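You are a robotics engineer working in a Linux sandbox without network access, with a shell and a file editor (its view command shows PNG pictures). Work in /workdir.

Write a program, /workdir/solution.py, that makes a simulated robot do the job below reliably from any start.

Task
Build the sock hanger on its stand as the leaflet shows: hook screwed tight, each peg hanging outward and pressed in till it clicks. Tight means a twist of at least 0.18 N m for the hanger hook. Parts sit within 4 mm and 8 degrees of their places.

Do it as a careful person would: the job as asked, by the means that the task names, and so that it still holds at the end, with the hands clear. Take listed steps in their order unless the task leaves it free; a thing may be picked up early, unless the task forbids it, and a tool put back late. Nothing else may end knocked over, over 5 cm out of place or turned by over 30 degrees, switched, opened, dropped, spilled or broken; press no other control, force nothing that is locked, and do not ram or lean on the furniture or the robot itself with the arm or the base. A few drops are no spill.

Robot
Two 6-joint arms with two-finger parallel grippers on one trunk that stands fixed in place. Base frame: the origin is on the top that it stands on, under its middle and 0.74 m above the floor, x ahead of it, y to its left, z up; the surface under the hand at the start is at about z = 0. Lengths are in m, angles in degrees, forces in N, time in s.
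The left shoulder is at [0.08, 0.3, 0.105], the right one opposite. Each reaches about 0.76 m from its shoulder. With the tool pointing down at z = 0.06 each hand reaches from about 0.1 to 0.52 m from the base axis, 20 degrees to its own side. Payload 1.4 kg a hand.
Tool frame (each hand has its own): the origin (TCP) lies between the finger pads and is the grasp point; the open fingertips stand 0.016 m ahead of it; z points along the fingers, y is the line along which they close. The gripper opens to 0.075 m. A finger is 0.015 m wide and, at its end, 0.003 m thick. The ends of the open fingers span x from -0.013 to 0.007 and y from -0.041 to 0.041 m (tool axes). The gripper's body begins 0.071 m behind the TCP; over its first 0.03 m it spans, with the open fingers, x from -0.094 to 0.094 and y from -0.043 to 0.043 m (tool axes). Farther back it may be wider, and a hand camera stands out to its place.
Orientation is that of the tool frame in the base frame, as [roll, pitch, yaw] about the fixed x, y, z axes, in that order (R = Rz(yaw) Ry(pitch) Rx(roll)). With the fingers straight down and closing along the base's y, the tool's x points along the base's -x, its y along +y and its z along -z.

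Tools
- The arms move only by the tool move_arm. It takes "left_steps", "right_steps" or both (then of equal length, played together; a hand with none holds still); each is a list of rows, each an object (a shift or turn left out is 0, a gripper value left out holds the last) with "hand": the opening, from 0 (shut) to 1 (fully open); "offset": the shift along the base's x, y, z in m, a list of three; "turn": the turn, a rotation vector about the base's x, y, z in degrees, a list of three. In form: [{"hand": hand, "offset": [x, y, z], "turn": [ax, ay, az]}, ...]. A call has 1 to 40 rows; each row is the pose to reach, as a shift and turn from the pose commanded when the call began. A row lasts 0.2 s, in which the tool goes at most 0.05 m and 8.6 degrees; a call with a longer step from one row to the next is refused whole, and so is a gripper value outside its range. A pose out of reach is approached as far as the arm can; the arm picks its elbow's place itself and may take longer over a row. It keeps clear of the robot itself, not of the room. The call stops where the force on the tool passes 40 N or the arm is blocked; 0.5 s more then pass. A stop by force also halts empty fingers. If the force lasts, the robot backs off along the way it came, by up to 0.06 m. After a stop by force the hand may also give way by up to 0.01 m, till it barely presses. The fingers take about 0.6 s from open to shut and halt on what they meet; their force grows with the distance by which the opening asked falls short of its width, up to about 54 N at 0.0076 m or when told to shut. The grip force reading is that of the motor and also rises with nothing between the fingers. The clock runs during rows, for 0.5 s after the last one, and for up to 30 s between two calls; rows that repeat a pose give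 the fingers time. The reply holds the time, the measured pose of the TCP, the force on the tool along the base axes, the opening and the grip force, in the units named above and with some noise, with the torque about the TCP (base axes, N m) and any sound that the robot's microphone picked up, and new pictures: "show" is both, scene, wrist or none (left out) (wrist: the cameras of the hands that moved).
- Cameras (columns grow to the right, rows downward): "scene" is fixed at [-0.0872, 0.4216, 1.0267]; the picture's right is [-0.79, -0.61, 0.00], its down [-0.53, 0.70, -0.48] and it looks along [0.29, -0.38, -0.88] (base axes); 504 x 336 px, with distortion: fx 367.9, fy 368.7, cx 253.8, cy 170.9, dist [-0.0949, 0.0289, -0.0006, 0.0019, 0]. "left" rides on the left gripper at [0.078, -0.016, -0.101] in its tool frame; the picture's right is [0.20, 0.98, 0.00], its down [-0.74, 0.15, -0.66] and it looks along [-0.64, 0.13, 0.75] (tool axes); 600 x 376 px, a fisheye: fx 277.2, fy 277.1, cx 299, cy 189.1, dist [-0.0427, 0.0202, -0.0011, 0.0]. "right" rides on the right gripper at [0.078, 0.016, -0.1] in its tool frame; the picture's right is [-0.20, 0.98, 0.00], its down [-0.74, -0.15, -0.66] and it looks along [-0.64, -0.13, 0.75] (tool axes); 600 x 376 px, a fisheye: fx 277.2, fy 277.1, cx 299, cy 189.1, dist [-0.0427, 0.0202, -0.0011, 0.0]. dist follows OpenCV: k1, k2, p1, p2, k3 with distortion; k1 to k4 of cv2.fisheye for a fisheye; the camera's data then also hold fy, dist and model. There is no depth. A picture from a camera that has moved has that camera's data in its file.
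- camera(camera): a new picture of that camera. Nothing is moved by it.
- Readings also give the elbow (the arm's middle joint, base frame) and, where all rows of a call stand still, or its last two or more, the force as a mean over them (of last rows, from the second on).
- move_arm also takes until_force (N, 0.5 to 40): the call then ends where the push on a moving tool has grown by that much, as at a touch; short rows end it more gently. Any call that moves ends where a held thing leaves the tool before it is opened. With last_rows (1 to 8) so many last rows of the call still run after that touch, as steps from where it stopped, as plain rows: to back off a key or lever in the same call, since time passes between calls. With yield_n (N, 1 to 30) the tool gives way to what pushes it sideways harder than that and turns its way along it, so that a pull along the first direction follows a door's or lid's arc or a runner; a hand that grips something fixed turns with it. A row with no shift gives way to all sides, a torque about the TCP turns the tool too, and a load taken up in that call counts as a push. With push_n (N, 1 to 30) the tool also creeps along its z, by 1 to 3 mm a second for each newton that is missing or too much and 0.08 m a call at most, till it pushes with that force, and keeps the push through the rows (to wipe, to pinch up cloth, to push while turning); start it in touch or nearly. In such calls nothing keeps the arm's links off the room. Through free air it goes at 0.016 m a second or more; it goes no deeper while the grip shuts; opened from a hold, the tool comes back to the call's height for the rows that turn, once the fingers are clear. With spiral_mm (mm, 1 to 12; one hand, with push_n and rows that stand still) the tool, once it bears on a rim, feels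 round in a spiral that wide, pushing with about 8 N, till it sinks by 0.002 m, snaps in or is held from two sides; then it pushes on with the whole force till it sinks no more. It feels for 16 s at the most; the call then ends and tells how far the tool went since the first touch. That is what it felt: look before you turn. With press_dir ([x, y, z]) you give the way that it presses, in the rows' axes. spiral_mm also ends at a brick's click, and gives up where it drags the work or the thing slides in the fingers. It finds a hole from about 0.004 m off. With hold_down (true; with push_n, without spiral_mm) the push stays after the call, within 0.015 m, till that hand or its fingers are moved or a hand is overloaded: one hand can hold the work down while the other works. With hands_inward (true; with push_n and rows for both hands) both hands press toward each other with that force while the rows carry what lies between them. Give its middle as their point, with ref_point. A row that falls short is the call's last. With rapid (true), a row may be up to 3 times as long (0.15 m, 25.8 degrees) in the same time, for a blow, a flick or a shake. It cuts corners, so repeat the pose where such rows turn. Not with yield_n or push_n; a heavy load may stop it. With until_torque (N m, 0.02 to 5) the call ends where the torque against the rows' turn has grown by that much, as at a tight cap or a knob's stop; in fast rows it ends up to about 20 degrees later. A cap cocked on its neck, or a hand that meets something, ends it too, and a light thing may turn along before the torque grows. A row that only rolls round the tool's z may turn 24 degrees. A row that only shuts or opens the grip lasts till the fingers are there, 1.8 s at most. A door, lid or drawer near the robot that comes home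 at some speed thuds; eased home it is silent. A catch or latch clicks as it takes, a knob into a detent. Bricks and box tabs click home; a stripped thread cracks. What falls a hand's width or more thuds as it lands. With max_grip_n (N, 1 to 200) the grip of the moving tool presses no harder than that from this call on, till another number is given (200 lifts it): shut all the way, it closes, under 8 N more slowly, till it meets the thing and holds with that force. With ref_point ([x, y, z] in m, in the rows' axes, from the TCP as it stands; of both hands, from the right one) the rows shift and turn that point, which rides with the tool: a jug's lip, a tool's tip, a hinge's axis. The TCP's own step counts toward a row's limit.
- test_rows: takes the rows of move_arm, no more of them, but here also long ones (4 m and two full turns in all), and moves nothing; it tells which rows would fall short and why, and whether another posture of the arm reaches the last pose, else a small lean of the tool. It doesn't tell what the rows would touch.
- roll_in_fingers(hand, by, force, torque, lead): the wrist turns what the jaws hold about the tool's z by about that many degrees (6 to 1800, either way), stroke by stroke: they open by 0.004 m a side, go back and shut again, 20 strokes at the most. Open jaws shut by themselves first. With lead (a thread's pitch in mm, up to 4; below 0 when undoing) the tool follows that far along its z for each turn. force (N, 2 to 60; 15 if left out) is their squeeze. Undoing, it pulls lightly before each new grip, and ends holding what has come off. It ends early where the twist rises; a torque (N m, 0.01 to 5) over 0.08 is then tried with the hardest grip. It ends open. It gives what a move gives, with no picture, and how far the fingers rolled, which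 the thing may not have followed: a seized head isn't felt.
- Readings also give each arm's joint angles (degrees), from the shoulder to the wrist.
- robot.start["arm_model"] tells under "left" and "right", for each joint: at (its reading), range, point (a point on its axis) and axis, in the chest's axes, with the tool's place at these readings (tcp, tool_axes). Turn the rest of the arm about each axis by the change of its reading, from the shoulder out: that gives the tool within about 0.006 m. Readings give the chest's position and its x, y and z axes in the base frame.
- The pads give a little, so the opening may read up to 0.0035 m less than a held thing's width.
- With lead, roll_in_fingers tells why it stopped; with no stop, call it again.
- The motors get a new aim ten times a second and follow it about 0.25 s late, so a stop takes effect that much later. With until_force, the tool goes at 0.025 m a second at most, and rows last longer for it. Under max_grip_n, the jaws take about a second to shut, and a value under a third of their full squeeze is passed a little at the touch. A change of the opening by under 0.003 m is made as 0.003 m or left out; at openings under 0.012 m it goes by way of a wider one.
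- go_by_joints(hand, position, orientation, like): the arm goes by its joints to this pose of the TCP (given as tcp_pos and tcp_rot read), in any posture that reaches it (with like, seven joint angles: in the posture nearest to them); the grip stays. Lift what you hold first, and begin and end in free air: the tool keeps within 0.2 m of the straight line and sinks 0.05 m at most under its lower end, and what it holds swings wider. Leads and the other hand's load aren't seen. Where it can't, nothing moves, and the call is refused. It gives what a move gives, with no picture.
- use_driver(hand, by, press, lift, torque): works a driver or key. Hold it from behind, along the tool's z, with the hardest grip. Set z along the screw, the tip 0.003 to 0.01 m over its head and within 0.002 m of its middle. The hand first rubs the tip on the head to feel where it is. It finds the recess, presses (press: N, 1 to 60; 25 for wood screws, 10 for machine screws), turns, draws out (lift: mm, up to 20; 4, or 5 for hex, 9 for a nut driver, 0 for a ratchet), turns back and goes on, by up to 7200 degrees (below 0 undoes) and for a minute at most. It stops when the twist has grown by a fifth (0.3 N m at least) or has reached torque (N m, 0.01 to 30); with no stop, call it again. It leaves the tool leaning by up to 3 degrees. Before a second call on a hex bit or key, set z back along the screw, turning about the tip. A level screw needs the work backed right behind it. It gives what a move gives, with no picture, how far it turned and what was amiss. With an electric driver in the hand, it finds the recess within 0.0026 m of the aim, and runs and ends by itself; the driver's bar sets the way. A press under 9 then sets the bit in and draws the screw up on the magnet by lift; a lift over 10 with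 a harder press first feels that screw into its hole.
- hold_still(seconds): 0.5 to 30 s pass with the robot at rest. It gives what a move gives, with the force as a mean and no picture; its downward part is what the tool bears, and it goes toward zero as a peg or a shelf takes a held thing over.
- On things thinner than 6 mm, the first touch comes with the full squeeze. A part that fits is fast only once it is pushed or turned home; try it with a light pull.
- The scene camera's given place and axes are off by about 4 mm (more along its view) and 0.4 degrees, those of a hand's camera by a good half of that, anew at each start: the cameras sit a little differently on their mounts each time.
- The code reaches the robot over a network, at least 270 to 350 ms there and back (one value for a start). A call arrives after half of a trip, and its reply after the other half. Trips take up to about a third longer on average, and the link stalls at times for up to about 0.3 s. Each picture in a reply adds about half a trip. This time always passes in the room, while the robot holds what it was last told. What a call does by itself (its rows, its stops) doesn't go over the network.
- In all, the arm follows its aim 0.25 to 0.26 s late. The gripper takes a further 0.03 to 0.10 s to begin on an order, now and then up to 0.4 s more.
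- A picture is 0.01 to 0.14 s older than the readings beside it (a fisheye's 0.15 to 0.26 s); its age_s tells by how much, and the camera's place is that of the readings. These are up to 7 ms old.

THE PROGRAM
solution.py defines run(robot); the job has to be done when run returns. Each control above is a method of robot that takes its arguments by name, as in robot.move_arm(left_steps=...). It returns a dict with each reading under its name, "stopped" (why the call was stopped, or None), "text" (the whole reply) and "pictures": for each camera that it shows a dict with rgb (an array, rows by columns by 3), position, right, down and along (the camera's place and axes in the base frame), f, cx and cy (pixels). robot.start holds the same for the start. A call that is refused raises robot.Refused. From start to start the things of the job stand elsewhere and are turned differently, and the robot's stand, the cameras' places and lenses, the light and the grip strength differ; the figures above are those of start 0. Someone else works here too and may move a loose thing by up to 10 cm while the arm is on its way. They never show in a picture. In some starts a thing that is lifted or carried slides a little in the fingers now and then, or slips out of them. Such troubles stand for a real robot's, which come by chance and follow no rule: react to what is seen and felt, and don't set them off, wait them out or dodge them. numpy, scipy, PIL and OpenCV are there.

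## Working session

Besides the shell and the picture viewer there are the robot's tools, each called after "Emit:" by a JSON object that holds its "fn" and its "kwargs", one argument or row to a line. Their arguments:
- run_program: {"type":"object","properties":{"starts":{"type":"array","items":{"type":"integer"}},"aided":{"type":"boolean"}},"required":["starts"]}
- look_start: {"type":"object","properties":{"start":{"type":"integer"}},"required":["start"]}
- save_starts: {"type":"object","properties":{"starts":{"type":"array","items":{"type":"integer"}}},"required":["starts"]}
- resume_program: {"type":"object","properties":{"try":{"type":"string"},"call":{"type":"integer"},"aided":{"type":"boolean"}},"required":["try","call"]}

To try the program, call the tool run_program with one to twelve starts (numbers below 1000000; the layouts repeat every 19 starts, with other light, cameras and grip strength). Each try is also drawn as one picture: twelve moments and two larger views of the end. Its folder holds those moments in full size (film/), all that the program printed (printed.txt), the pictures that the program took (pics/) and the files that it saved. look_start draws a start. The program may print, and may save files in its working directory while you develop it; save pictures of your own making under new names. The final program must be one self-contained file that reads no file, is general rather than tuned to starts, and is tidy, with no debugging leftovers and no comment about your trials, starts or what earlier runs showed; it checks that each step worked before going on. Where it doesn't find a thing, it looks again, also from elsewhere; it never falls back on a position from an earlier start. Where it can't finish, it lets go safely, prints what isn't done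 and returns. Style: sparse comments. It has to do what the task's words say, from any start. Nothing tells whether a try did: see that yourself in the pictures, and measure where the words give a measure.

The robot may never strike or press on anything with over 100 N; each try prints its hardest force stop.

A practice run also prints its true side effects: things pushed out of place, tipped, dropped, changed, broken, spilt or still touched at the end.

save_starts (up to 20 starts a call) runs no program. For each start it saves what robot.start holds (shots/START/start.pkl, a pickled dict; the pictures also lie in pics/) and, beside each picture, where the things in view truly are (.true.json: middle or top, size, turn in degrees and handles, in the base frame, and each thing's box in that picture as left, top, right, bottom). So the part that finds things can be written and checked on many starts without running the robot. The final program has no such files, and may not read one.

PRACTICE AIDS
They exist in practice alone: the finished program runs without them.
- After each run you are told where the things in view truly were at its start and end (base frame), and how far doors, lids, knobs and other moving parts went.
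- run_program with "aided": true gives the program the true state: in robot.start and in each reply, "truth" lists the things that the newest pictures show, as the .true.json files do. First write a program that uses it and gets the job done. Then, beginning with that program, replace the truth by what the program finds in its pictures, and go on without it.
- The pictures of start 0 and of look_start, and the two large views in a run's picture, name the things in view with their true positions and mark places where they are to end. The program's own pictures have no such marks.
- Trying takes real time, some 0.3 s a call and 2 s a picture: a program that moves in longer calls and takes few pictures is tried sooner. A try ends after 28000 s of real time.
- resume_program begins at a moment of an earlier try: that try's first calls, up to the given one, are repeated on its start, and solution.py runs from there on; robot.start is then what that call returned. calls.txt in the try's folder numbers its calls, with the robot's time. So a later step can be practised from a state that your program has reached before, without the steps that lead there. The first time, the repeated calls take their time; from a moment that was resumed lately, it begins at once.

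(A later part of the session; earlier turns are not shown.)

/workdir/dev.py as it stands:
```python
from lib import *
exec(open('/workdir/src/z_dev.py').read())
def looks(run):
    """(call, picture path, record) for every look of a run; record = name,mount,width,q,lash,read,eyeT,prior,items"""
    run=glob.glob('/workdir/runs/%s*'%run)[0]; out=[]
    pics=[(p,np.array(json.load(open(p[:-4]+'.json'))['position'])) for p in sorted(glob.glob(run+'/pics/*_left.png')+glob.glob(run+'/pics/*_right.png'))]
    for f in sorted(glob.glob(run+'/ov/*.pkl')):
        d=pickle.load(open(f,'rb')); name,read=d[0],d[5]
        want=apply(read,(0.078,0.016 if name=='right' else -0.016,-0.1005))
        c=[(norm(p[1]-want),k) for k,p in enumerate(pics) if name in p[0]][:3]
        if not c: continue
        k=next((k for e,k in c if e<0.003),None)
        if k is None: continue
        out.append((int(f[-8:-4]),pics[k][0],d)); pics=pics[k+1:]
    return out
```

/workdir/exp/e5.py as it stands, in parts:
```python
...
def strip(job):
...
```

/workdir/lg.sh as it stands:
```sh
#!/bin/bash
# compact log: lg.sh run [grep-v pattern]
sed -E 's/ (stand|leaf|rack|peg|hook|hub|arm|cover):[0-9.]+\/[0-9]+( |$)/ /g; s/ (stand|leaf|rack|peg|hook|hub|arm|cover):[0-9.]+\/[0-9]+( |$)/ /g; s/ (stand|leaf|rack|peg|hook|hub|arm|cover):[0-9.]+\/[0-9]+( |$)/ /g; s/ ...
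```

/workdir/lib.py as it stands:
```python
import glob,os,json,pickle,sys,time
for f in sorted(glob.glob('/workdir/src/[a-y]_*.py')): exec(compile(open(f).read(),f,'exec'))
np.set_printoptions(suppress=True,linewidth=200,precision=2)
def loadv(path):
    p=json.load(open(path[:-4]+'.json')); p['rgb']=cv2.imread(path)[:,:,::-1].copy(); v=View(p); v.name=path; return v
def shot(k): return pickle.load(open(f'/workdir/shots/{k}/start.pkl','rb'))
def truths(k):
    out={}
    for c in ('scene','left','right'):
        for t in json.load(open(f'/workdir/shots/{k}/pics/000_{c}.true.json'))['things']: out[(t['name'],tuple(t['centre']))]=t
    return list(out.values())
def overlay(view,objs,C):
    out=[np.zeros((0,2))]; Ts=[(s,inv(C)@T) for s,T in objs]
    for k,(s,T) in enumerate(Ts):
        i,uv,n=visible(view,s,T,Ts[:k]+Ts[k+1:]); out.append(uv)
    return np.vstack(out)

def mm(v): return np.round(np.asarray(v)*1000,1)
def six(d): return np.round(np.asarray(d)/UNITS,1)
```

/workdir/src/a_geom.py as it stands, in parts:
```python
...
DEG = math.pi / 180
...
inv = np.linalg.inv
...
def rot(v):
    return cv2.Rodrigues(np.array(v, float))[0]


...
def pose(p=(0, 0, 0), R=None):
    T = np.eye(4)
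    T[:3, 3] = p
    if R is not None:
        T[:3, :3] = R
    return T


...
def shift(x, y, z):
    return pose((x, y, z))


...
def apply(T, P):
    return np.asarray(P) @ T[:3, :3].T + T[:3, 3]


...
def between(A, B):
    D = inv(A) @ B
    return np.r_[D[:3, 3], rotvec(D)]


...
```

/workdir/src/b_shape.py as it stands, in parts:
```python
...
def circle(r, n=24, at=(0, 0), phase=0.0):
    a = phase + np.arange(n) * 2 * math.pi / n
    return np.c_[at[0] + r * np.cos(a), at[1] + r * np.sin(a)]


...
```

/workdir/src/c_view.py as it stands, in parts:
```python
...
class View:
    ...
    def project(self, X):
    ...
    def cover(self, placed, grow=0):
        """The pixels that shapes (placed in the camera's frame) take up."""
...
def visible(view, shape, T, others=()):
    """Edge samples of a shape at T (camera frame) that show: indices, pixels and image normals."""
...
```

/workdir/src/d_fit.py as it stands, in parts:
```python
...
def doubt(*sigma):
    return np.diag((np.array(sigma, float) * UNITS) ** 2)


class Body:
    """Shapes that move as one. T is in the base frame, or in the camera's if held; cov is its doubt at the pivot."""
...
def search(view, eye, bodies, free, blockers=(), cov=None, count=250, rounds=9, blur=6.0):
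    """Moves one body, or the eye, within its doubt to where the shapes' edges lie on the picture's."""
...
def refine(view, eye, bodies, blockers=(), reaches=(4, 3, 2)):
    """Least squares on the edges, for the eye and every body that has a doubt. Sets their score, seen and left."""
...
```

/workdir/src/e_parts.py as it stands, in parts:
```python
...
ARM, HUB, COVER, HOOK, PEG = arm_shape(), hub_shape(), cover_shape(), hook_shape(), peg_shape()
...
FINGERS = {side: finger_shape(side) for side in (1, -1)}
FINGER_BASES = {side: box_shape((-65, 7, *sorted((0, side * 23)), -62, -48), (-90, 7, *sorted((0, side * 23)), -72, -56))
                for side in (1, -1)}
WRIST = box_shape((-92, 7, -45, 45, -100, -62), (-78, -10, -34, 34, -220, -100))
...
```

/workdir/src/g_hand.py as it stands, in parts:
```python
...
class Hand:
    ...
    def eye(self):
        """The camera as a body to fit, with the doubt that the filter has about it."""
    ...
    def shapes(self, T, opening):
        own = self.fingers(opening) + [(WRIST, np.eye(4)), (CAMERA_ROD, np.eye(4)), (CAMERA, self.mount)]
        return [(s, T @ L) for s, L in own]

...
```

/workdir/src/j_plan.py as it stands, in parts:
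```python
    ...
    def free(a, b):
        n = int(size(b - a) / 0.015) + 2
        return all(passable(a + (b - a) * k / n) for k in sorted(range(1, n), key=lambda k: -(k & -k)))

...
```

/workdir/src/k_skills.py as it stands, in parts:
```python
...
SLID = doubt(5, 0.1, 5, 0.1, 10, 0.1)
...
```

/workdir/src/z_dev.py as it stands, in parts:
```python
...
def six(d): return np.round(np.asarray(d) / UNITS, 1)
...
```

```bash
cd /workdir; cat mont.py; R=runs/026_start66/ov; S=runs/026_start56/ov; python3 mont.py v/m.png 3 1.0 0 $R/0397_left.jpg@380,150,860,620 $R/0401_left.jpg@380,150,860,620 $R/0404_left.jpg@380,150,860,620 $S/0517_right.jpg@380,150,860,620 $S/0521_right.jpg@380,150,860,620 $S/0526_right.jpg@380,150,860,620; grep -E "^\[(395|397|515|517)\] look" runs/026_start66/printed.txt runs/026_start56/printed.txt | cut -c1-420
```

```text
import sys,cv2,numpy as np,os
# usage: mont.py out cols scale rot files...
out,cols,sc,rot=sys.argv[1],int(sys.argv[2]),float(sys.argv[3]),int(sys.argv[4])
ims=[]
for f in sys.argv[5:]:
    crop=None
    if '@' in f: f,c=f.split('@'); crop=list(map(int,c.split(',')))
    im=cv2.imread(f)
    if crop: im=im[crop[1]:crop[3],crop[0]:crop[2]]
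    if rot and 'scene' not in f: im=im[::-1,::-1]
    im=cv2.resize(im,None,fx=sc,fy=sc,interpolation=cv2.INTER_CUBIC if sc>=1 else cv2.INTER_AREA)
    cv2.putText(im,os.path.basename(f)[:-4],(4,14),0,0.5,(0,255,255),1); ims.append(im)
H=max(i.shape[0] for i in ims);W=max(i.shape[1] for i in ims)
ims=[cv2.copyMakeBorder(i,0,H-i.shape[0],0,W-i.shape[1],0) for i in ims]
while len(ims)%cols: ims.append(ims[0]*0)
cv2.imwrite(out,np.vstack([np.hstack(ims[r:r+cols]) for r in range(0,len(ims),cols)]))
runs/026_start66/printed.txt:[395] look left eye [ 0.5  0.9  0.1 -0.1  0.  -0.1] stand:0.80/442 leaf:0.76/72 rack:0.84/287 hook:0.62/130 peg:0.70/352 peg:0.66/315 cover:0.71/175 arm:0.94/54 arm:0.86/153 arm:0.77/125 hub:0.60/97 arm:0.67/125 arm:0.00/1 arm:0.00/14 arm:0.70/159 arm:0.77/105 peg:0.67/324 0.5s
runs/026_start66/printed.txt:[397] look left eye [ 0.6 -0.1  0.1  0.   0.1  0. ] stand:0.87/324 leaf:0.77/74 rack:0.84/272 hook:0.65/32 peg:0.74/351 peg:0.64/300 peg:0.46/171 cover:0.75/77 arm:0.78/53 arm:0.82/114 arm:0.72/116 hub:0.59/45 arm:0.73/150 arm:0.50/55 arm:0.80/13 arm:0.73/122 peg:0.62/320 0.4s
runs/026_start66/printed.txt:[515] look left eye [ 0.2  0.  -0.1  0.1  0.1  0. ] stand:0.85/344 leaf:0.79/65 rack:0.89/276 hook:0.71/36 peg:0.72/353 peg:0.71/272 peg:0.67/293 peg:0.52/188 cover:0.79/72 arm:0.72/73 arm:0.83/123 arm:0.63/115 hub:0.62/49 arm:0.78/157 arm:0.58/68 arm:0.60/7 arm:0.79/135 peg:0.58/319 0.8s
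runs/026_start56/printed.txt:[515] look right eye [ 0.1  0.3 -0.2 -0.  -0.1  0.1] stand:0.68/440 leaf:0.67/82 rack:0.62/133 hook:0.63/128 peg:0.64/358 peg:0.63/359 peg:0.50/158 hub:0.46/91 cover:0.67/178 arm:0.78/52 arm:0.54/144 arm:0.60/130 arm:0.58/126 arm:0.78/144 arm:0.06/4 arm:0.68/121 arm:0.00/23 peg:0.55/316 0.7s
runs/026_start56/printed.txt:[517] look right eye [-0.1  0.6 -0.2 -0.2  0.  -0.3] stand:0.67/415 leaf:0.81/70 rack:0.70/129 hook:0.70/51 peg:0.61/330 peg:0.49/167 peg:0.60/359 peg:0.44/260 hub:0.38/48 cover:0.69/71 arm:0.49/81 arm:0.01/1 arm:0.62/124 arm:0.70/156 arm:0.75/166 arm:0.46/68 arm:0.64/90 peg:0.53/306 0.5s
```

View /workdir/v/m.png

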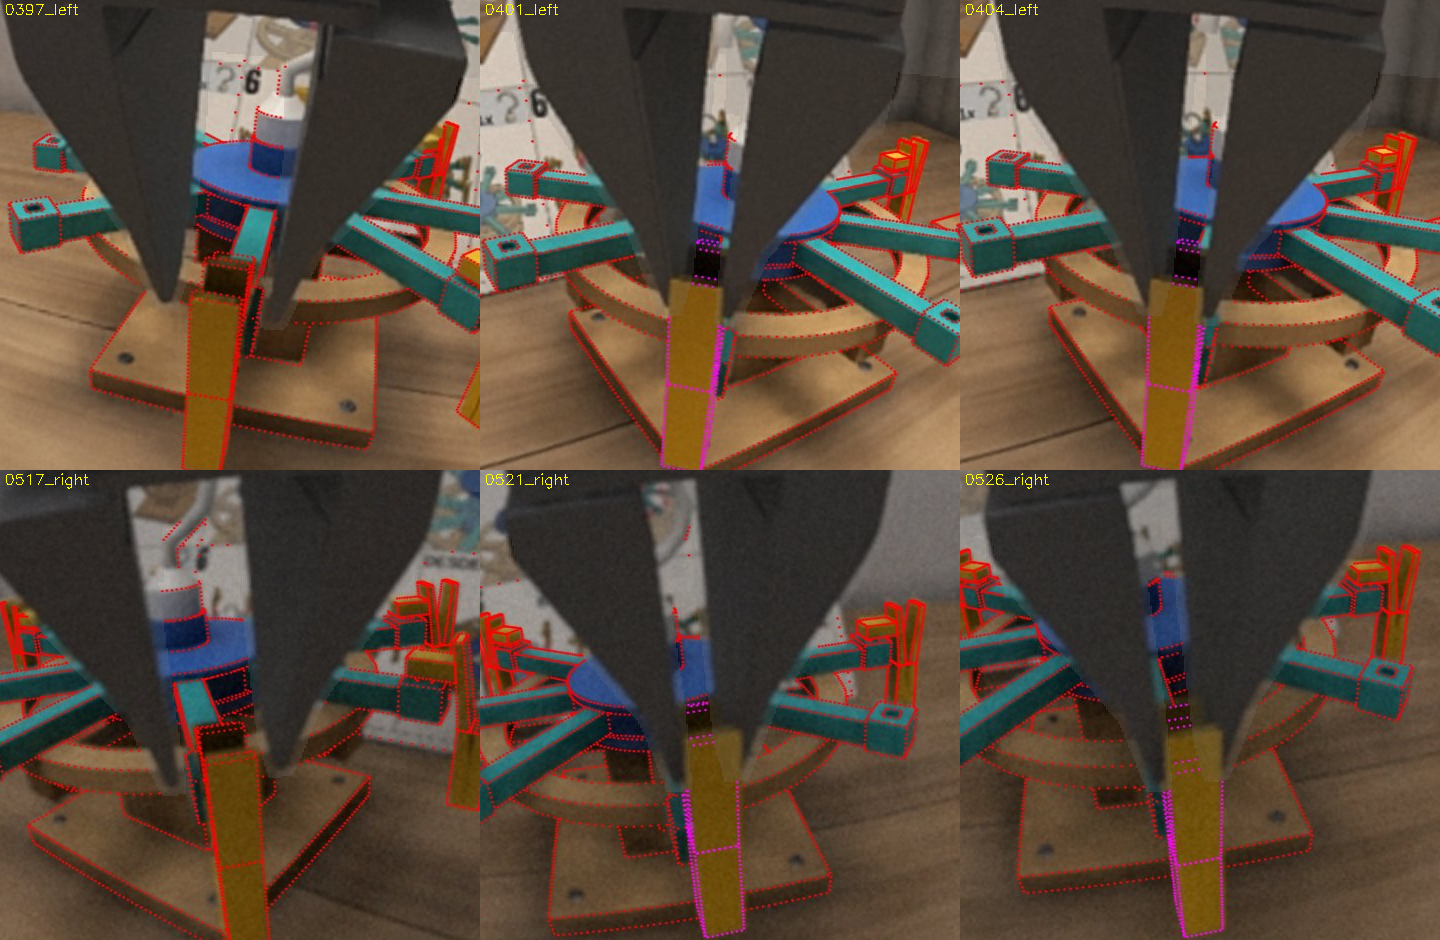

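```bash
cd /workdir; cat > t58.py <<'EOF'
from dev import *
run=sys.argv[1]; calls=list(map(int,sys.argv[2:]))
L={l[0]:l for l in looks(run)}; ims=[]
for c in calls:
    _,p,d=L[c]; name,mount,width=d[0],d[1],d[2]; v=loadv(p)
    own=[(shapes[side], shift(0, side * width / 2, 0)) for shapes in (FINGERS, FINGER_BASES) for side in (1, -1)]+[(WRIST,np.eye(4))]
    v.free[v.cover([(s, inv(mount) @ L_) for s, L_ in own], 3)] = 0
    T=[i[1] for i in d[8] if i[2]][0]; eye=Body([],np.eye(4)); res=[]
    for pitch in range(-24,25,4):
        T2=T@shift(.017,0,.005)@pose(R=rot((0,pitch*DEG,0)))@shift(-.017,0,-.005)
        b=Body(PEG,T2,doubt(1.5,.25,1.5,.3,.5,.3),True,shift(.017,0,.005))
        search(v,eye,[b],b,count=100,rounds=5,blur=4); refine(v,eye,[b],reaches=(3,2)); res.append((b.score,pitch,b.seen,b.T))
    print(c,' '.join('%d:%.2f/%d'%(r[1],r[0],r[2]) for r in res))
    best=max(res,key=lambda r:r[0]); print('   ',six(between(T,best[3])))
    im=np.clip(v.rgb[:,:,::-1]*1.5,0,255).astype(np.uint8); u=v.project(apply(T,PEG.middle)); x0,y0=int(u[0])-45,max(0,int(u[1])-95); k=4
    raw=cv2.resize(im[y0:y0+170,x0:x0+90],None,fx=k,fy=k,interpolation=cv2.INTER_CUBIC); o=raw.copy()
    for TT,col in ((T,(255,0,255)),(best[3],(0,255,0))):
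        for a,b in visible(v,PEG,TT)[1]: cv2.circle(o,(int((a-x0+.5)*k),int((b-y0+.5)*k)),1,col,-1)
    ims+= [raw[::-1,::-1],o[::-1,::-1]]
cv2.imwrite('v/m.png',np.hstack(ims))
EOF
python3 t58.py 026_start66 401 420; ./lg.sh 026_start66 | awk -F'[][]' '$2>=438 && $2<=449' | cut -c1-160
```

```text
401 -24:0.36/186 -20:0.35/187 -16:0.37/193 -12:0.39/189 -8:0.46/195 -4:0.50/193 0:0.55/201 4:0.56/208 8:0.40/201 12:0.37/195 16:0.33/204 20:0.34/212 24:0.27/205
    [ 2.2  0.2  1.4 -0.3  3.3 -0. ]
420 -24:0.31/187 -20:0.32/192 -16:0.34/193 -12:0.40/198 -8:0.45/194 -4:0.50/201 0:0.58/202 4:0.55/205 8:0.40/199 12:0.38/199 16:0.36/198 20:0.34/197 24:0.29/213
    [ 0.  -0.   0.   0.   0.1  0.1]
[438] look left eye [-0. -0. -0. 0. -0. -0.] arm:0.85/134 *peg:0.56/201[ 0.2 -0.2 0.1 -0. -0.3 0. ] 0.5s
[438] part off [-2.5 -0.9 14.8 -0.6 1.7 -0.2] tip 14.8 F [-0.7 1.1 3.2] M [-0.02 -0.07 0. ] lag [-5.5 1. -4. ]
[440] SET DOWN peg [243.6 116.2 6.4] yaw 40.0 tilt 68.0
[441] look left eye [-1. -0.3 1.6 0.2 -0.5 -0.1] arm:0.95/99 *peg:0.61/195[-0.6 0. 0.1 0.1 -2.9 -0.2] 0.6s
[446] look left eye [-0.1 0.1 0.1 -0. -0.1 -0.1] peg:0.28/18 arm:0.68/28 peg:0.69/322[ 0.2 0.1 -0.8 -1.7 3.3 0.3] 0.5s
[446] released peg [245.5 116.9 9.7] yaw 44.1 tilt 65.4
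[446] PLAN peg [262. 130.9 10.6] left [3, 0, 2]/180/35 slot 0 
[447] look left eye [-0.9 0.2 0.1 -0. -0.1 0. ] arm:0.96/95 peg:0.62/309[ 0.7 -0.1 -0. -0. -0. 0.2] 0.5s
[449] look left eye [-0.4 0.1 0.3 0. -0. -0.1] peg:0.62/308[0.2 0.2 0. 0. 0. 0.5] 0.4s
```

View /workdir/v/m.png

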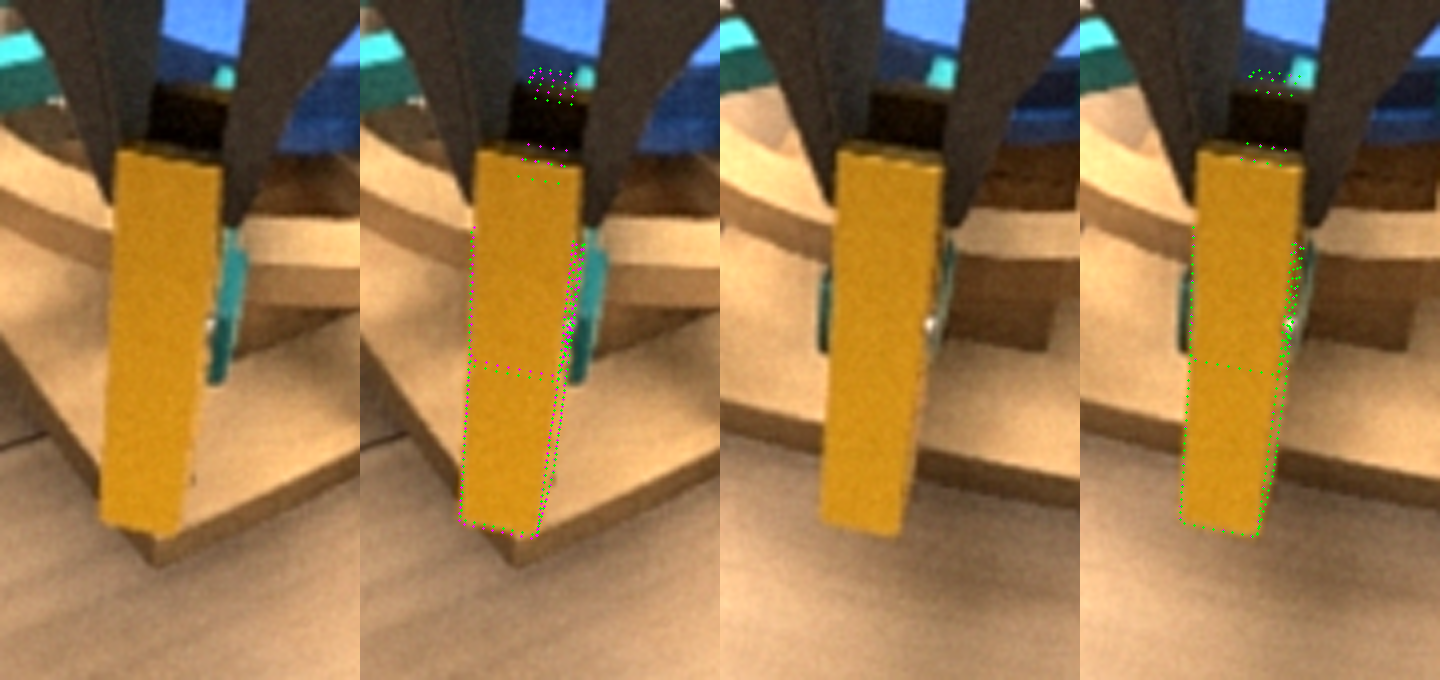

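```bash
cd /workdir; cat > pegs.py <<'EOF'
import sys,re
for run in sys.argv[1:]:
    print('==',run); cur=None
    for l in open('/workdir/runs/%s/printed.txt'%run):
        if ' PLAN ' in l:
            if cur: print(cur[:330])
            cur=re.sub(r'\[ *-?\d+\.\d* +-?\d+\.\d* +-?\d+\.\d* *\] ','',l.strip(),1)+' :' if 'PLAN peg' in l else None
        elif cur and 'part off' in l: cur+=' '+re.search(r'tip (\S+)',l).group(1)
        elif cur and 'wiggle' in l: cur+='w'
        elif cur and 'SLID' in l: cur+=' SLID'
        elif cur and 'Setback' in l: cur+=' !!'
    if cur: print(cur[:330])
EOF
python3 pegs.py 026_start66 026_start56 023_start51 023_start47 022_start0
```

```text
== 026_start66
[320] PLAN peg right [3, 0, 2]/180/25 slot 2 : 24.8 18.2 5.8 2.5
[333] PLAN peg right [0, 0, 0]/90/25 slot 3 : 26.0 17.8 6.4 3.1
[346] PLAN peg right [0, 0, 0]/90/25 slot 4 : 27.2 12.7 12.9w 12.8w 6.8 6.8w 3.8
[363] PLAN peg right [3, 0, 2]/180/25 slot 1 : 25.7 16.4 9.7 3.5
[378] PLAN peg right [0, 0, 0]/90/55 slot 5 : 18.1 13.3 5.2 4.1
[393] PLAN peg left [17, 0, 2]/180/25 slot 0 : 23.3 16.7 14.7w 14.7w 14.8 18.5 14.7w 14.9w 15.0 18.4 15.1w 15.1w 15.2 22.9 16.8 15.0w 15.1w 15.2 23.8 16.2 14.6w 14.8w 14.7 23.0 17.2 14.8w 14.8w 14.8 !!
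[446] PLAN peg left [3, 0, 2]/180/35 slot 0 : 24.1 18.4 7.0 2.6
[460] PLAN peg right [3, 0, 2]/180/25 slot 1 : 23.3 18.1 7.6 3.2
[479] PLAN peg left [0, 0, 0]/270/25 slot 6 : 26.8 16.7 13.6w 13.5w 13.5 19.1 13.3w 13.3w 13.3 19.3 13.3w 13.2w 13.2 23.0 17.4 6.9 3.1
[512] PLAN peg left [17, 0, 2]/180/25 slot 0 : 26.0 16.9 7.5 3.2
[526] PLAN peg right [3, 0, 2]/180/25 slot 1 : 23.5 19.6 5.1 4.0
[541] PLAN peg left [0, 0, 0]/270/25 slot 6 : 26.4 15.8 13.4w 13.3w 13.3 20.9 7.1 3.5
[562] PLAN peg left [17, 0, 2]/180/25 slot 7 : 25.7 17.2 14.4w 14.6w 14.5 20.4 14.6w 14.6w 14.7 18.6 14.7w 14.8w 14.7 24.4 18.2 14.6w 14.6w 13.8 26.1 18.6 14.6w 14.8w 14.6 23.4 16.8 13.5w 13.7w 13.6 !!
[623] PLAN peg left [3, 0, 2]/180/35 slot 7 : 26.8 15.2 7.9 2.2
[637] PLAN peg right [3, 0, 2]/180/25 slot 1 : 26.9 18.7 12.6w 7.8 3.2
== 026_start56
[313] PLAN peg right [3, 0, 2]/180/25 slot 2 : 26.6 19.7 8.0 3.0
[327] PLAN peg right [0, 0, 0]/90/25 slot 4 : 25.6 21.1 13.6w 13.5w 8.9 4.3
[345] PLAN peg right [0, 0, 0]/90/25 slot 3 : 23.5 17.0 12.6w 6.1 3.1
[364] PLAN peg right [3, 0, 2]/180/25 slot 1 : 28.0 18.2 13.0w 9.0 3.5
[383] PLAN peg right [0, 0, 0]/90/65 slot 5 : 25.2 16.5 5.0 2.9
[396] PLAN peg left [17, 0, 2]/180/25 slot 0 : 26.0 20.4 14.0w 14.1w 14.2 18.9 7.2 4.7
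[419] PLAN peg right [3, 0, 2]/180/25 slot 1 : 24.2 18.3 6.4 3.3
[436] PLAN peg left [0, 0, 0]/270/25 slot 6 : 24.8 15.7 6.3 2.7
[454] PLAN peg left [0, 0, 0]/90/15 slot 0 : 22.7 17.0 12.8w 12.9w 13.0 17.5 13.0w 13.1w 13.1 20.2 6.6 3.3
[481] PLAN peg right [3, 0, 2]/180/25 slot 2 : 24.8 19.6 12.2w 12.2w 6.2 2.7
[498] PLAN peg left [17, 0, 2]/180/25 slot 7 : 22.0 17.2 7.1 4.8
[513] PLAN peg right [17, 0, 2]/180/25 slot 1 : 25.3 SLID 17.9 10.8 10.7w 10.7w 10.6 17.5 10.7 10.6w 10.8w 10.9 20.5 10.7 10.8w 11.1w 11.0 24.6 17.5 10.8 10.8w 10.7w 10.8 27.0 18.2 11.5w 11.3w 11.4 26.5 18.3 11.2w 11.1w 11.1 !!
[573] PLAN peg right [0, 0, 0]/270/25 slot 1 : !!
[575] PLAN peg right [0, 0, 0]/90/5 slot 2 : 25.2 16.7 8.1 3.3 !! !! !! !! !! !! !! !! !!
== 023_start51
[297] PLAN peg left [0, 0, 0]/90/25 slot 3 : 22.4 17.3 10.2 2.9
[313] PLAN peg left [3, 0, 2]/180/25 slot 1 : 25.5 18.8 14.3w 14.3w 14.3 18.2 14.3w 14.4w 14.4 19.1 14.5w 14.5w 14.5 19.3 14.5w 14.5w 14.6 18.1 14.6w 14.6w 14.6 19.2 7.3 5.2 5.1w 4.8
[359] PLAN peg left [3, 0, 2]/180/15 slot 0 : 25.3 17.2 13.8w 13.7w 13.7 18.0 7.8 4.3
[380] PLAN peg left [0, 0, 0]/90/25 slot 2 : 24.4 16.5 7.6 3.2
[394] PLAN peg left [0, 0, 0]/90/25 slot 4 : 26.2 14.1 7.3 2.6
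[409] PLAN peg left [17, 0, 2]/0/5 slot 7 : 27.8 18.0 6.9 3.2
[428] PLAN peg left [0, 0, 0]/90/5 slot 5 : 26.3 17.6 6.1 4.1
[443] PLAN peg left [0, 0, 0]/270/25 slot 6 : 26.7 15.6 12.4w 12.4w 12.4 13.5 7.7 2.7
[468] PLAN peg left [17, 0, 2]/0/5 slot 7 : 26.4 17.7 12.3w 5.6 2.7 !! !! !! !! !! !!
== 023_start47
[282] PLAN peg right [3, 0, 2]/180/25 slot 2 : 25.8 18.9 6.4 3.5
[298] PLAN peg right [0, 0, 0]/90/25 slot 3 : 25.8 18.2 6.3 3.4
[314] PLAN peg right [3, 0, 2]/180/25 slot 1 : 24.9 14.5 7.9 3.8
[330] PLAN peg right [0, 0, 0]/90/35 slot 4 : 24.7 18.3 13.3w 13.3w SLID 6.5 3.5
[345] PLAN peg right [0, 0, 0]/90/55 slot 5 : 31.2 23.9 !! !!
[369] PLAN peg right [0, 0, 0]/270/35 slot 0 : !!
[372] PLAN peg right [0, 0, 0]/270/35 slot 0 : !!
[378] PLAN peg right [0, 0, 0]/270/35 slot 0 : !!
[384] PLAN peg right [0, 0, 0]/270/35 slot 0 : !!
[387] PLAN peg right [0, 0, 0]/270/35 slot 0 : !!
[390] PLAN peg right [0, 0, 0]/270/35 slot 0 : !!
[393] PLAN peg right [0, 0, 0]/270/35 slot 0 : !!
== 022_start0
  cur=re.sub(r'\[ *-?\d+\.\d* +-?\d+\.\d* +-?\d+\.\d* *\] ','',l.strip(),1)+' :' if 'PLAN peg' in l else None
```

```bash
cd /workdir; cat > pegs2.py <<'EOF'
import sys,re
kind=sys.argv[1]
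for run in sys.argv[2:]:
    print('==',run); cur=None
    for l in open('/workdir/runs/%s/printed.txt'%run):
        if ' PLAN ' in l:
            cur=re.sub(r'\[ *-?\d+\.\d* +-?\d+\.\d* +-?\d+\.\d* *\] ','',l.strip(),count=1) if 'PLAN '+kind in l else None; last=None; n=0; took=''; held=''
        elif cur and 'part off' in l: last=re.search(r'part off (\[.*?\])',l).group(1); n+=1
        elif cur and 'took' in l: took=re.search(r'took \w+ (\[.*?\])',l).group(1)
        elif cur and '*'+kind in l: held=re.search(r'\*\w+:(.*?\])',l).group(1)
        elif cur and 'HOME?' in l and last: print(re.sub(r' +',' ','%s n=%d end %s | home %s | held %s'%(cur,n,last,re.search(r'\d (\[.*?\])',l).group(1),held)).replace('PLAN '+kind,'')); cur=None
EOF
python3 pegs2.py peg 026_start66 026_start56 023_start51 023_start47
```

```text
== 026_start66
[320]  right [3, 0, 2]/180/25 slot 2 n=4 end [-0.9 -0.2 2.5 0.3 -0. -0.2] | home [-2. 0.3 1.2 -0.2 0.6 0.2] | held 0.58/232[-0.7 -0.3 -0.4 0. -1. -0.3]
[333]  right [0, 0, 0]/90/25 slot 3 n=4 end [-0.6 -0.6 3.1 -0. 0.4 -0.1] | home [-0.6 -0.2 2.7 -0.1 0.3 0.1] | held 0.57/322[-0.2 -0. -0. -0.1 -0.2 0.2]
[346]  right [0, 0, 0]/90/25 slot 4 n=7 end [-0.7 -1.9 3.8 0.6 -0.1 -0.9] | home [-0.5 -0.3 2.5 -0. 0.1 -0.6] | held 0.57/284[-0.1 0. -0.3 -0.1 -0.2 0.1]
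[363]  right [3, 0, 2]/180/25 slot 1 n=4 end [ 0.5 -0.3 3.5 0. -0.1 -0.3] | home [ 0.5 -0.4 3.5 -0.1 0.9 0.2] | held 0.65/239[ 0.2 -0. -0.1 -0.2 -0.9 -0.2]
[378]  right [0, 0, 0]/90/55 slot 5 n=4 end [ 0.1 -0.9 4.1 0.1 0. -0.8] | home [-0.4 -1.1 2.7 1.3 -0.1 -2.9] | held 0.53/274[ 0.2 0.4 0.5 0.1 0.5 -0.1]
[446]  left [3, 0, 2]/180/35 slot 0 n=4 end [-0.3 -0.2 2.6 0.1 0.1 -0. ] | home [ 0.3 -0. 3.4 0. 0.7 -0.2] | held 0.56/222[-0.5 0.1 -0.3 0. -1.5 0.1]
[460]  right [3, 0, 2]/180/25 slot 1 n=4 end [ 0.2 -0.2 3.2 -0.1 -0.1 -0. ] | home [-0.1 -0.2 2.8 0. 0.9 0.5] | held 0.69/247[ 0.6 -0. -0.2 -0.2 -0.9 -0.1]
[479]  left [0, 0, 0]/270/25 slot 6 n=17 end [-0.5 0.9 3.1 -0.2 0. 0.6] | home [-0.6 0.4 2.8 0.2 0. 0.3] | held 0.57/324[-0.3 -0.1 -0.2 -0.1 0.1 0. ]
[512]  left [17, 0, 2]/180/25 slot 0 n=4 end [ 0.3 -0.1 3.2 0. 0.5 -0.4] | home [-0.8 -0.5 2.2 -0.4 0.4 1. ] | held 0.58/194[ 0.1 0.1 -0.2 -0.1 -0.1 0.1]
[526]  right [3, 0, 2]/180/25 slot 1 n=4 end [ 0.5 -0.3 4. -0.1 -0.3 -0. ] | home [ 0.4 0.1 3. -0. 1. 1. ] | held 0.59/238[-0. -0. -0.3 -0.2 -0.9 -0.1]
[541]  left [0, 0, 0]/270/25 slot 6 n=8 end [-0.2 1.3 3.5 -0. -0.1 0.1] | home [-0.7 1.4 3.8 -0.1 0. 0.1] | held 0.55/323[-0.1 0. -0.3 0.1 0. -0. ]
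[623]  left [3, 0, 2]/180/35 slot 7 n=4 end [-0.5 0.3 2.2 -0.3 0.2 -0. ] | home [-0.7 0.1 2.4 0.2 0.4 -0.5] | held 0.68/227[-0.3 0.1 -0.3 0.3 -1.6 0.1]
[637]  right [3, 0, 2]/180/25 slot 1 n=5 end [ 0.4 -0.4 3.2 0.1 0. 0.2] | home [-0.2 -0.5 2.6 -0. 0.9 1.1] | held 0.64/243[-0.1 -0. -0.4 -0.1 -0.6 -0.2]
== 026_start56
[313]  right [3, 0, 2]/180/25 slot 2 n=4 end [-0.6 -0. 3. 0.2 0.1 -0.5] | home [-1. -0.2 1.5 -0.1 1. 0.7] | held 0.59/233[-0.5 -0.3 -0.4 0.2 -0.8 -0.3]
[327]  right [0, 0, 0]/90/25 slot 4 n=6 end [-0.2 -1.6 4.3 -0.1 0.1 -0.5] | home [-0.4 -0.3 2.7 -0.3 0. 0.1] | held 0.50/327[ 0.5 -0.2 0.1 0.6 0.3 -0.3]
[345]  right [0, 0, 0]/90/25 slot 3 n=5 end [-0.1 0.1 3.1 -0.2 0.2 -0.3] | home [-0.1 0. 2.6 -0.1 0.1 -0.4] | held 0.60/329[ 0.7 -0.2 0.5 0.7 0.2 -0.4]
[364]  right [3, 0, 2]/180/25 slot 1 n=5 end [ 0.1 -0.6 3.5 0. 0.2 -0.1] | home [ 0.2 -0.3 3.5 0.4 1. -0.7] | held 0.55/235[-0. 0.2 -0.3 -0.4 -0.5 0. ]
[383]  right [0, 0, 0]/90/65 slot 5 n=4 end [ 0.1 -2.2 2.9 -0. -0.2 -0.8] | home [ 0.5 0.8 1.9 0.9 0.4 -2.2] | held 0.43/268[ 0.7 -0.3 0.5 0.4 0.4 -0.6]
[396]  left [17, 0, 2]/180/25 slot 0 n=8 end [1.1 0. 4.7 0. 0.2 0.3] | home [-0.3 0.1 3. -0.1 0.7 -1. ] | held 0.64/191[-0.4 -0. -0.1 0.1 -1.2 -0. ]
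[419]  right [3, 0, 2]/180/25 slot 1 n=4 end [ 0.4 -0.9 3.3 0. 0.1 0. ] | home [ 1.2 -0.6 3.6 1.1 0.5 -2.6] | held 0.57/241[ 0.1 -0. -0.2 -0.1 -0.6 -0.1]
[436]  left [0, 0, 0]/270/25 slot 6 n=4 end [-0.5 0.3 2.7 0. -0.1 0.1] | home [-0.4 0.2 2.7 -0. 0. -0.1] | held 0.54/306[ 0.5 -0. -0.1 0.3 0.3 -0.1]
[454]  left [0, 0, 0]/90/15 slot 0 n=12 end [ 0.3 -1.1 3.3 0. -0.3 -0.1] | home [ 0.1 -0.9 2.7 -0.1 -0. 0.7] | held 0.70/301[-0.4 -0. 0.1 -0.1 0.4 0.1]
[481]  right [3, 0, 2]/180/25 slot 2 n=6 end [-0.7 0.6 2.7 -0.1 0.3 0.2] | home [-0.7 0.4 2.1 -0.1 0.6 0.7] | held 0.56/244[ 0. -0.1 -0.2 -0.1 -1. -0.2]
[498]  left [17, 0, 2]/180/25 slot 7 n=4 end [ 1.1 0. 4.8 -0.3 0. 0.4] | home [-0.5 -0.2 2.2 0.2 0.5 -0.7] | held 0.67/201[1.2 0.1 0.8 0. 0.5 0.1]
[575]  right [0, 0, 0]/90/5 slot 2 n=4 end [-0.6 -0.8 3.3 -0.1 0.5 -0.1] | home [-0.2 -0.3 3.6 0.3 -0. -2. ] | held 0.61/305[ 0.2 -0.1 -0.2 0.3 0.6 -0.1]
== 023_start51
[297]  left [0, 0, 0]/90/25 slot 3 n=4 end [-0.3 -0.3 2.9 0. -0.1 -0.1] | home [-0.2 -0.2 2.4 -0. -0.2 0. ] | held 0.64/312[-0.5 -0.1 -0.4 0.1 -0.2 -0.1]
[313]  left [3, 0, 2]/180/25 slot 1 n=26 end [ 2.3 -0.1 4.8 0.1 0.4 -0.4] | home [ 1.1 0.2 4. -0.1 0.7 -0.9] | held 0.64/247[-0. -0. -0.1 0.1 -1.1 0. ]
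[359]  left [3, 0, 2]/180/15 slot 0 n=8 end [ 1.1 -0.3 4.3 -0.2 -0.1 -0.4] | home [ 0.9 -0.3 3.5 0.1 0.8 -0.7] | held 0.62/249[-0.2 0.1 -0.3 -0.1 -0.9 0.1]
[380]  left [0, 0, 0]/90/25 slot 2 n=4 end [-0.2 -0.8 3.2 -0. -0.1 -0.4] | home [ 0.1 -1.1 2.9 0. -0. -0.4] | held 0.66/316[-0.3 0. -0.4 -0.2 0.1 0.2]
[394]  left [0, 0, 0]/90/25 slot 4 n=4 end [ 0.3 -0.7 2.6 -0.1 -0.1 0. ] | home [ 0.4 -1.1 3.1 0.1 0.1 0.3] | held 0.57/311[-0.2 0.2 -0.4 -0.3 0.4 0.1]
[409]  left [17, 0, 2]/0/5 slot 7 n=4 end [-0.4 -0.3 3.2 -0.5 -0.2 0.1] | home [-0.2 -0.1 3. 2.9 -0.1 1.1] | held 0.72/93[-0.6 -0.1 -0.5 0. -0.1 -0. ]
[428]  left [0, 0, 0]/90/5 slot 5 n=4 end [ 0.6 -1. 4.1 -0.1 -0.3 -0.5] | home [ 0.7 -1. 4. -0. -0. -0.8] | held 0.63/289[ 0.1 0.4 -0.4 0.3 -0.4 -0. ]
[443]  left [0, 0, 0]/270/25 slot 6 n=8 end [-0. 0.6 2.7 -0.1 -0.2 0.3] | home [-0.1 0.4 2.7 0.2 0.2 0.2] | held 0.57/330[ 0. 0. 0. 0. -0.1 -0. ]
[468]  left [17, 0, 2]/0/5 slot 7 n=5 end [-0.1 -0.4 2.7 -0.3 0. 0. ] | home [-0.2 -0.1 2.8 1.8 -0.1 0.5] | held 0.72/88[-0.3 -0. -0.4 0. -0.2 -0. ]
== 023_start47
[282]  right [3, 0, 2]/180/25 slot 2 n=4 end [-0. 0.3 3.5 -0.1 0. -0.4] | home [-1.3 0.6 2.3 0. 0.6 -0.3] | held 0.66/241[ 0.1 -0.3 -0. 0.1 -1. -0.3]
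[298]  right [0, 0, 0]/90/25 slot 3 n=4 end [-0.4 -1.5 3.4 -0.1 -0. -0.4] | home [-0.4 -0.4 3.1 0.1 0.3 -0.7] | held 0.56/301[-0.4 0. -0.2 -0.1 -0.2 0.1]
[314]  right [3, 0, 2]/180/25 slot 1 n=4 end [-0.1 -0.2 3.8 -0.2 -0.1 0.3] | home [-0.2 -0.4 3.2 0.1 1. 1.3] | held 0.65/236[-0.2 -0.1 -0.4 0.1 -0.8 -0.3]
[330]  right [0, 0, 0]/90/35 slot 4 n=6 end [-0.1 -1.1 3.5 -0.3 -0.3 -0.6] | home [-0.3 -0.8 2.7 0.3 -0.1 -0.1] | held 0.49/316[-0.3 0.2 0.1 0.3 0.3 -0.2]
```

```bash
cd /workdir; grep -A1 SLID runs/02[0-6]*/printed.txt | grep -oE "^runs/[0-9a-z_]+|SLID.*|\*[a-z]+:[0-9./]+" | paste -sd' ' | sed 's/runs/\nruns/g' | grep -A1 SLID | paste - - - | cut -c1-150; python3 pegs2.py arm 026_start66 026_start56 023_start51 023_start47 | cut -c1-150; python3 pegs2.py hub 026_start66 026_start56 023_start51 023_start47 | grep -v ==;  python3 pegs2.py hook 026_start66 026_start56 023_start51 023_start47| grep -v ==;  python3 pegs2.py cover 026_start66 026_start56 023_start51 023_start47| grep -v ==
```

```text
runs/023_start47 SLID [-0.5  0.3 -0.3 -1.5  1.   0.9] 0.47 	runs/023_start47 *peg:0.47/315 	runs/026_start56 SLID [-7.2 -0.2  2.6 -0.1  7.9 -0. ] 0.49
runs/026_start56 *peg:0.48/215		
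== 026_start66
[55]  left [38, 0, 2]/0/20 slot 4 n=4 end [ 0.7 0.6 -1.4 0.1 -0.2 -0.2] | home [ 0.6 0.7 -1.7 0.2 -0.1 -0.2] | held 0.76/86[-0.8 0.2 -0.6 0. -0.5 -0. 
[69]  left [38, 0, 2]/0/20 slot 5 n=4 end [ 0.6 0.1 -0.9 -0.1 -0.1 0. ] | home [ 0.4 -0.2 -0.9 -0.4 0.1 0. ] | held 0.75/81[-0.1 0.2 0.3 0. 0.2 0.3]
[83]  left [38, 0, 2]/0/20 slot 3 n=4 end [ 0.3 -0.1 -0.7 -0.1 -0.2 0.2] | home [-0. -0.1 -1.3 0.5 0.1 0.2] | held 0.82/79[-0.2 0.1 -0.3 -0.1 -0. -0.2
[98]  left [38, 0, 2]/180/20 slot 0 n=4 end [-0.5 0.2 -0.3 0.3 0.2 -0.3] | home [-0.4 0.3 -0.3 -0.3 0.2 -0.1] | held 0.73/138[ 0. 0.1 -0.3 0. -0.5 -0.
[113]  left [38, 0, 2]/180/20 slot 1 n=4 end [-0.6 -0.7 -0.2 -0. -0.1 0.1] | home [-0.3 -0.8 -0.2 0.6 0.3 0. ] | held 0.76/138[ 0.6 0.2 1. 0.1 -4.2 0.
[128]  left [38, 0, 2]/180/20 slot 7 n=4 end [-0.3 0.6 -0.1 -0.3 -0.1 0. ] | home [-0.5 0.6 -0.2 -1.1 0. 0.4] | held 0.80/134[-0.1 -0.1 -1.5 0. 0.4 -0
[161]  left [38, 0, 2]/0/20 slot 6 n=4 end [ 0.4 0.5 -1.3 0.1 -0.1 -0.1] | home [-0. 0.6 -1.2 0.1 0. -0.1] | held 0.82/84[-0.3 0.3 0.2 -0. 0. 0.1]
[190]  right [38, 0, 2]/180/40 slot 2 n=5 end [ 0.1 0.5 1. -0.2 0.4 -0.1] | home [-0.1 0.6 -0.1 -0.5 -0.3 0.1] | held 0.72/84[-1.1 0.1 -0.1 0.2 1.2 0.
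== 026_start56
[56]  left [38, 0, 2]/0/30 slot 3 n=5 end [ 0.3 -0.1 -0.5 -0.3 -0.3 0.4] | home [ 0.1 -0.2 -0.8 0.3 0.3 0.4] | held 0.67/54[-0.3 0.2 -0.5 -0. -0. 0. ]
[74]  left [38, 0, 2]/0/20 slot 4 n=4 end [-0.4 -0.4 -0.4 -0. -0.1 -0. ] | home [-0.3 -0.2 -0.6 0.8 0.4 0. ] | held 0.86/75[-0.7 -0. -0.1 0. 0.1 0.2]
[91]  left [38, 0, 2]/0/20 slot 5 n=4 end [-0.1 0.1 -0.8 0.4 0.1 -0.2] | home [-0.2 -0.1 -1. -0.7 0.2 -0.3] | held 0.81/75[-0.5 0.1 -0. 0. -0.3 -0. ]
[106]  left [38, 0, 2]/180/20 slot 0 n=4 end [-0.5 -0.4 -0.3 -0.1 -0.1 -0.2] | home [-1.3 -0.4 -0.7 -0.3 0.4 -0.4] | held 0.79/132[-0.1 -0.1 -1.7 -0.1
[120]  left [38, 0, 2]/180/20 slot 7 n=5 end [-0. -0.5 0.7 -0. -0.1 0. ] | home [-0.1 -0.7 0.1 -0. -0.2 -0.3] | held 0.86/133[ 0.3 -0.2 -1. -0.1 0.3 -
[139]  left [64, 0, 2]/180/10 slot 1 n=4 end [-1.7 0.6 0.9 -0.1 0.2 0.3] | home [-1.1 0.3 -0.3 -0.6 0.4 1. ] | held 0.84/100[-0.4 0.2 -0.8 -0. -1.3 0.
[158]  right [38, 0, 2]/180/30 slot 2 n=4 end [-0.8 0.7 0.4 0.1 0.1 -0.1] | home [ 1. 1. 0.4 0.9 -0.4 -0.5] | held 0.67/125[ 0.5 0.1 -0.2 -0.1 0.2 0.1
[187]  right [38, 0, 2]/0/30 slot 6 n=4 end [ 0.4 -0.9 -1.3 -0.1 -0.5 0. ] | home [-0.1 -0.8 -0.6 -0.6 0.4 -0. ] | held 0.78/58[ 0.9 -0.2 0.3 0.2 -0.1
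== 023_start51
[46]  left [38, 0, 2]/0/20 slot 5 n=4 end [ 0.7 0.5 -0.2 0. -0.5 -0.2] | home [-0.1 0.4 -0.1 0.1 0.4 -0.1] | held 0.79/87[ 0.4 -0. 0.2 0.1 -0. 0.1]
[62]  left [38, 0, 2]/0/10 slot 4 n=4 end [-0.2 0.5 -1. -0.2 -0.5 0. ] | home [-0.5 0.5 -0.7 0.3 0.3 0. ] | held 0.74/95[-0.5 0.1 0.5 0. -0.4 0.2]
[76]  left [38, 0, 2]/180/20 slot 1 n=4 end [-0.4 -0.6 -0.1 0.3 -0. -0.4] | home [-0.5 -1.1 -0.1 -1.6 0.1 -0.1] | held 0.77/132[ 0.1 -0.1 -1.2 0.1 0.3
[93]  left [38, 0, 2]/180/10 slot 7 n=4 end [-0.8 -0.7 0. -0.1 0.1 -0.1] | home [-0.9 -0.7 -0. -0.2 -0.2 -0.1] | held 0.78/140[ 0.2 -0.1 -0.4 0.2 0.3 
[107]  left [38, 0, 2]/180/20 slot 2 n=8 end [-0.8 0.1 -0.2 0. -0.1 0. ] | home [-0.7 0.5 -0.2 0.6 0.5 0.8] | held 0.79/136[-0.1 0.2 -0.3 -0.1 -0.4 0.
[129]  left [38, 0, 2]/180/20 slot 0 n=4 end [ 0.3 -0.2 0.5 -0.2 -0.1 -0.7] | home [-0.1 -0.5 0.3 -0.3 -0.1 -1.4] | held 0.80/134[ 1. -0.2 -1.2 -0. 0.
[143]  left [38, 0, 2]/180/0 slot 3 n=4 end [-0.1 -0.7 0. 0.1 0.1 0. ] | home [-0.1 -0.7 -0.2 1.3 0.3 -0.1] | held 0.80/136[-0.7 0.2 -0.4 0.3 -0.5 -0.
[174]  left [38, 0, 2]/0/20 slot 6 n=4 end [ 0. -0.3 -0.2 -0. -0.5 0.2] | home [ 0.1 0. -1.3 0.7 -0. -0.1] | held 0.82/79[ 0.2 0.2 0.1 -0. -0.1 0.2]
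== 023_start47
[45]  left [38, 0, 2]/0/20 slot 4 n=4 end [ 0.1 -0. 0. 0. -0.4 0. ] | home [-0.5 -0.1 -0.5 0.9 0.3 0.2] | held 0.81/84[-0.5 -0. 0.3 0.2 -0.2 0.3]
[61]  left [38, 0, 2]/0/20 slot 5 n=4 end [ 0.2 0.3 -1.1 -0.1 -0.2 -0.1] | home [-0.2 -0. -0.9 -1. 0.2 -0.1] | held 0.76/78[-1.1 0.1 -0.8 -0.1 0. -0.1
[74]  left [38, 0, 2]/0/20 slot 3 n=4 end [ 0.3 0.4 -1. -0. -0.2 -0. ] | home [-0.6 0.2 -0.3 0.5 0.6 0. ] | held 0.85/79[-0.3 0.1 0. -0. 0.1 -0.1]
[88]  left [38, 0, 2]/180/20 slot 0 n=4 end [-0.7 -0.4 -0. -0.1 0. -0.1] | home [-0.8 -0.6 -0.4 -0.2 0.2 0. ] | held 0.75/133[ 0.8 -0.2 -0.7 -0. 0.2 -
[101]  left [38, 0, 2]/180/20 slot 1 n=4 end [-1.1 -0.1 -0.1 -0. 0.1 0.2] | home [-0.6 -0.3 -0.4 1.4 0.4 0.2] | held 0.77/134[-0.5 -0. -1.4 0. 0.2 0.1
[115]  left [38, 0, 2]/180/20 slot 7 n=4 end [-0.8 -0.6 0.2 -0.1 0.1 -0.3] | home [-1.3 -0.7 -0.3 -0.4 0.1 -0.2] | held 0.78/133[ 0.1 -0.2 -1.1 0. 0.1
[146]  right [38, 0, 2]/180/20 slot 2 n=4 end [ 0. 0.4 0.2 -0.1 -0. 0. ] | home [-0.3 0.9 -0. 0.4 0.1 0.3] | held 0.79/131[-0.2 0.1 -2.1 0. 0.3 0.1]
[166]  left [38, 0, 2]/0/20 slot 6 n=4 end [ 0.2 -0. -1.2 0.1 -0.1 0.1] | home [-0.4 -0.3 -0.8 -0.4 0.1 0. ] | held 0.82/77[-0.2 0.2 0.1 0. -0.1 0.2]
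[29]  right [0, 0, 34]/315/25 slot 0 n=9 end [-0.7 0.1 0.8 -0.2 0.1 0. ] | home [ 0.1 -1.1 0.8 -0.1 0.3 135. ] | held 0.70/587[-1.3 -0. -0.6 -0. 0.1 0.1]
[26]  right [0, 0, 34]/300/25 slot 0 n=9 end [-0.9 0.5 0.8 -0.3 -0.2 0. ] | home [ 0.2 -1. 0.6 -0. 0.1 135. ] | held 0.67/578[-0.4 -0. -0.5 0. -0.3 0.3]
[18]  left [0, 0, 34]/255/35 slot 0 n=9 end [ 0. 0.5 0.8 -0.1 0. -0.1] | home [ -0.6 -0.2 0.7 -0.1 -0.2 134.9] | held 0.75/577[-0.2 -0.1 -0.4 -0.2 -0.1 -0. ]
[19]  right [0, 0, 34]/315/25 slot 0 n=9 end [-0.7 0.2 0.9 -0.1 -0. -0.1] | home [ 0. -1.4 0.8 -0. 0.2 134.8] | held 0.73/583[-0.3 0. -0.4 0.1 -0.1 -0.2]
[224]  right [0, 8, 55]/90/35 slot 0 n=3 end [ 0.1 -0.1 8.1 0.4 -0.2 0.2] | home [ 0.2 0.2 8.7 1.1 1.3 160.8] | held 0.69/171[ 0.1 0.1 -0.5 -0.6 -0.7 0.8]
[225]  right [0, 8, 55]/90/40 slot 0 n=3 end [ 0.4 0.2 8. 0.2 -0.2 0.2] | home [ -0.2 -0.6 8.3 1.1 0.6 123.3] | held 0.60/169[ 0.3 0.2 -0.1 0. 0. -0. ]
[209]  left [0, 8, 55]/90/40 slot 0 n=3 end [-0.3 0.7 8.6 0.8 -0.2 0.2] | home [ 0.3 -1.6 8.5 0.8 1. 79.7] | held 0.66/171[ 0.8 0.2 -1.1 -0.3 -2. 0.6]
[202]  right [0, 8, 55]/90/35 slot 0 n=3 end [ 0. -0.2 8.3 0.1 -0.1 -0.2] | home [ -0.2 -0.2 8.8 0.7 1.6 160.7] | held 0.63/170[ 0.2 0.3 -0.8 0.4 -0.4 -0. ]
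[207]  right [0, 0, 6]/0/25 slot 0 n=5 end [ 0.2 -0.4 1.4 -0.1 -0.1 0.2] | home [ -0.5 0.2 0.4 -0.2 -0.2 -89.6] | held 0.77/200[ 0.1 0.1 -0.3 0. -0.5 -0.1]
[208]  right [0, 0, 6]/330/25 slot 0 n=6 end [-0.8 0.6 0.9 -0.3 -0.4 -0. ] | home [ 0. 0.6 0.4 -0.1 -0.2 -59.6] | held 0.72/201[-0.4 0.2 -0.8 0.2 0. -0.2]
[191]  left [0, 0, 6]/345/45 slot 0 n=6 end [-0. -0.1 1. -0.2 0.1 0.2] | home [ 0.5 0.6 0.1 0.1 -0. -120.2] | held 0.80/200[-0.1 -0. -0.7 -0.1 0.3 0.2]
[184]  right [0, 0, 6]/0/25 slot 0 n=5 end [ 0.2 0.4 0.1 -0.1 -0.2 0.2] | home [ 0.3 0.7 0.3 -0.1 -0. -88.9] | held 0.87/200[ 0.4 -0.1 -0.1 -0. 0. 0. ]
```

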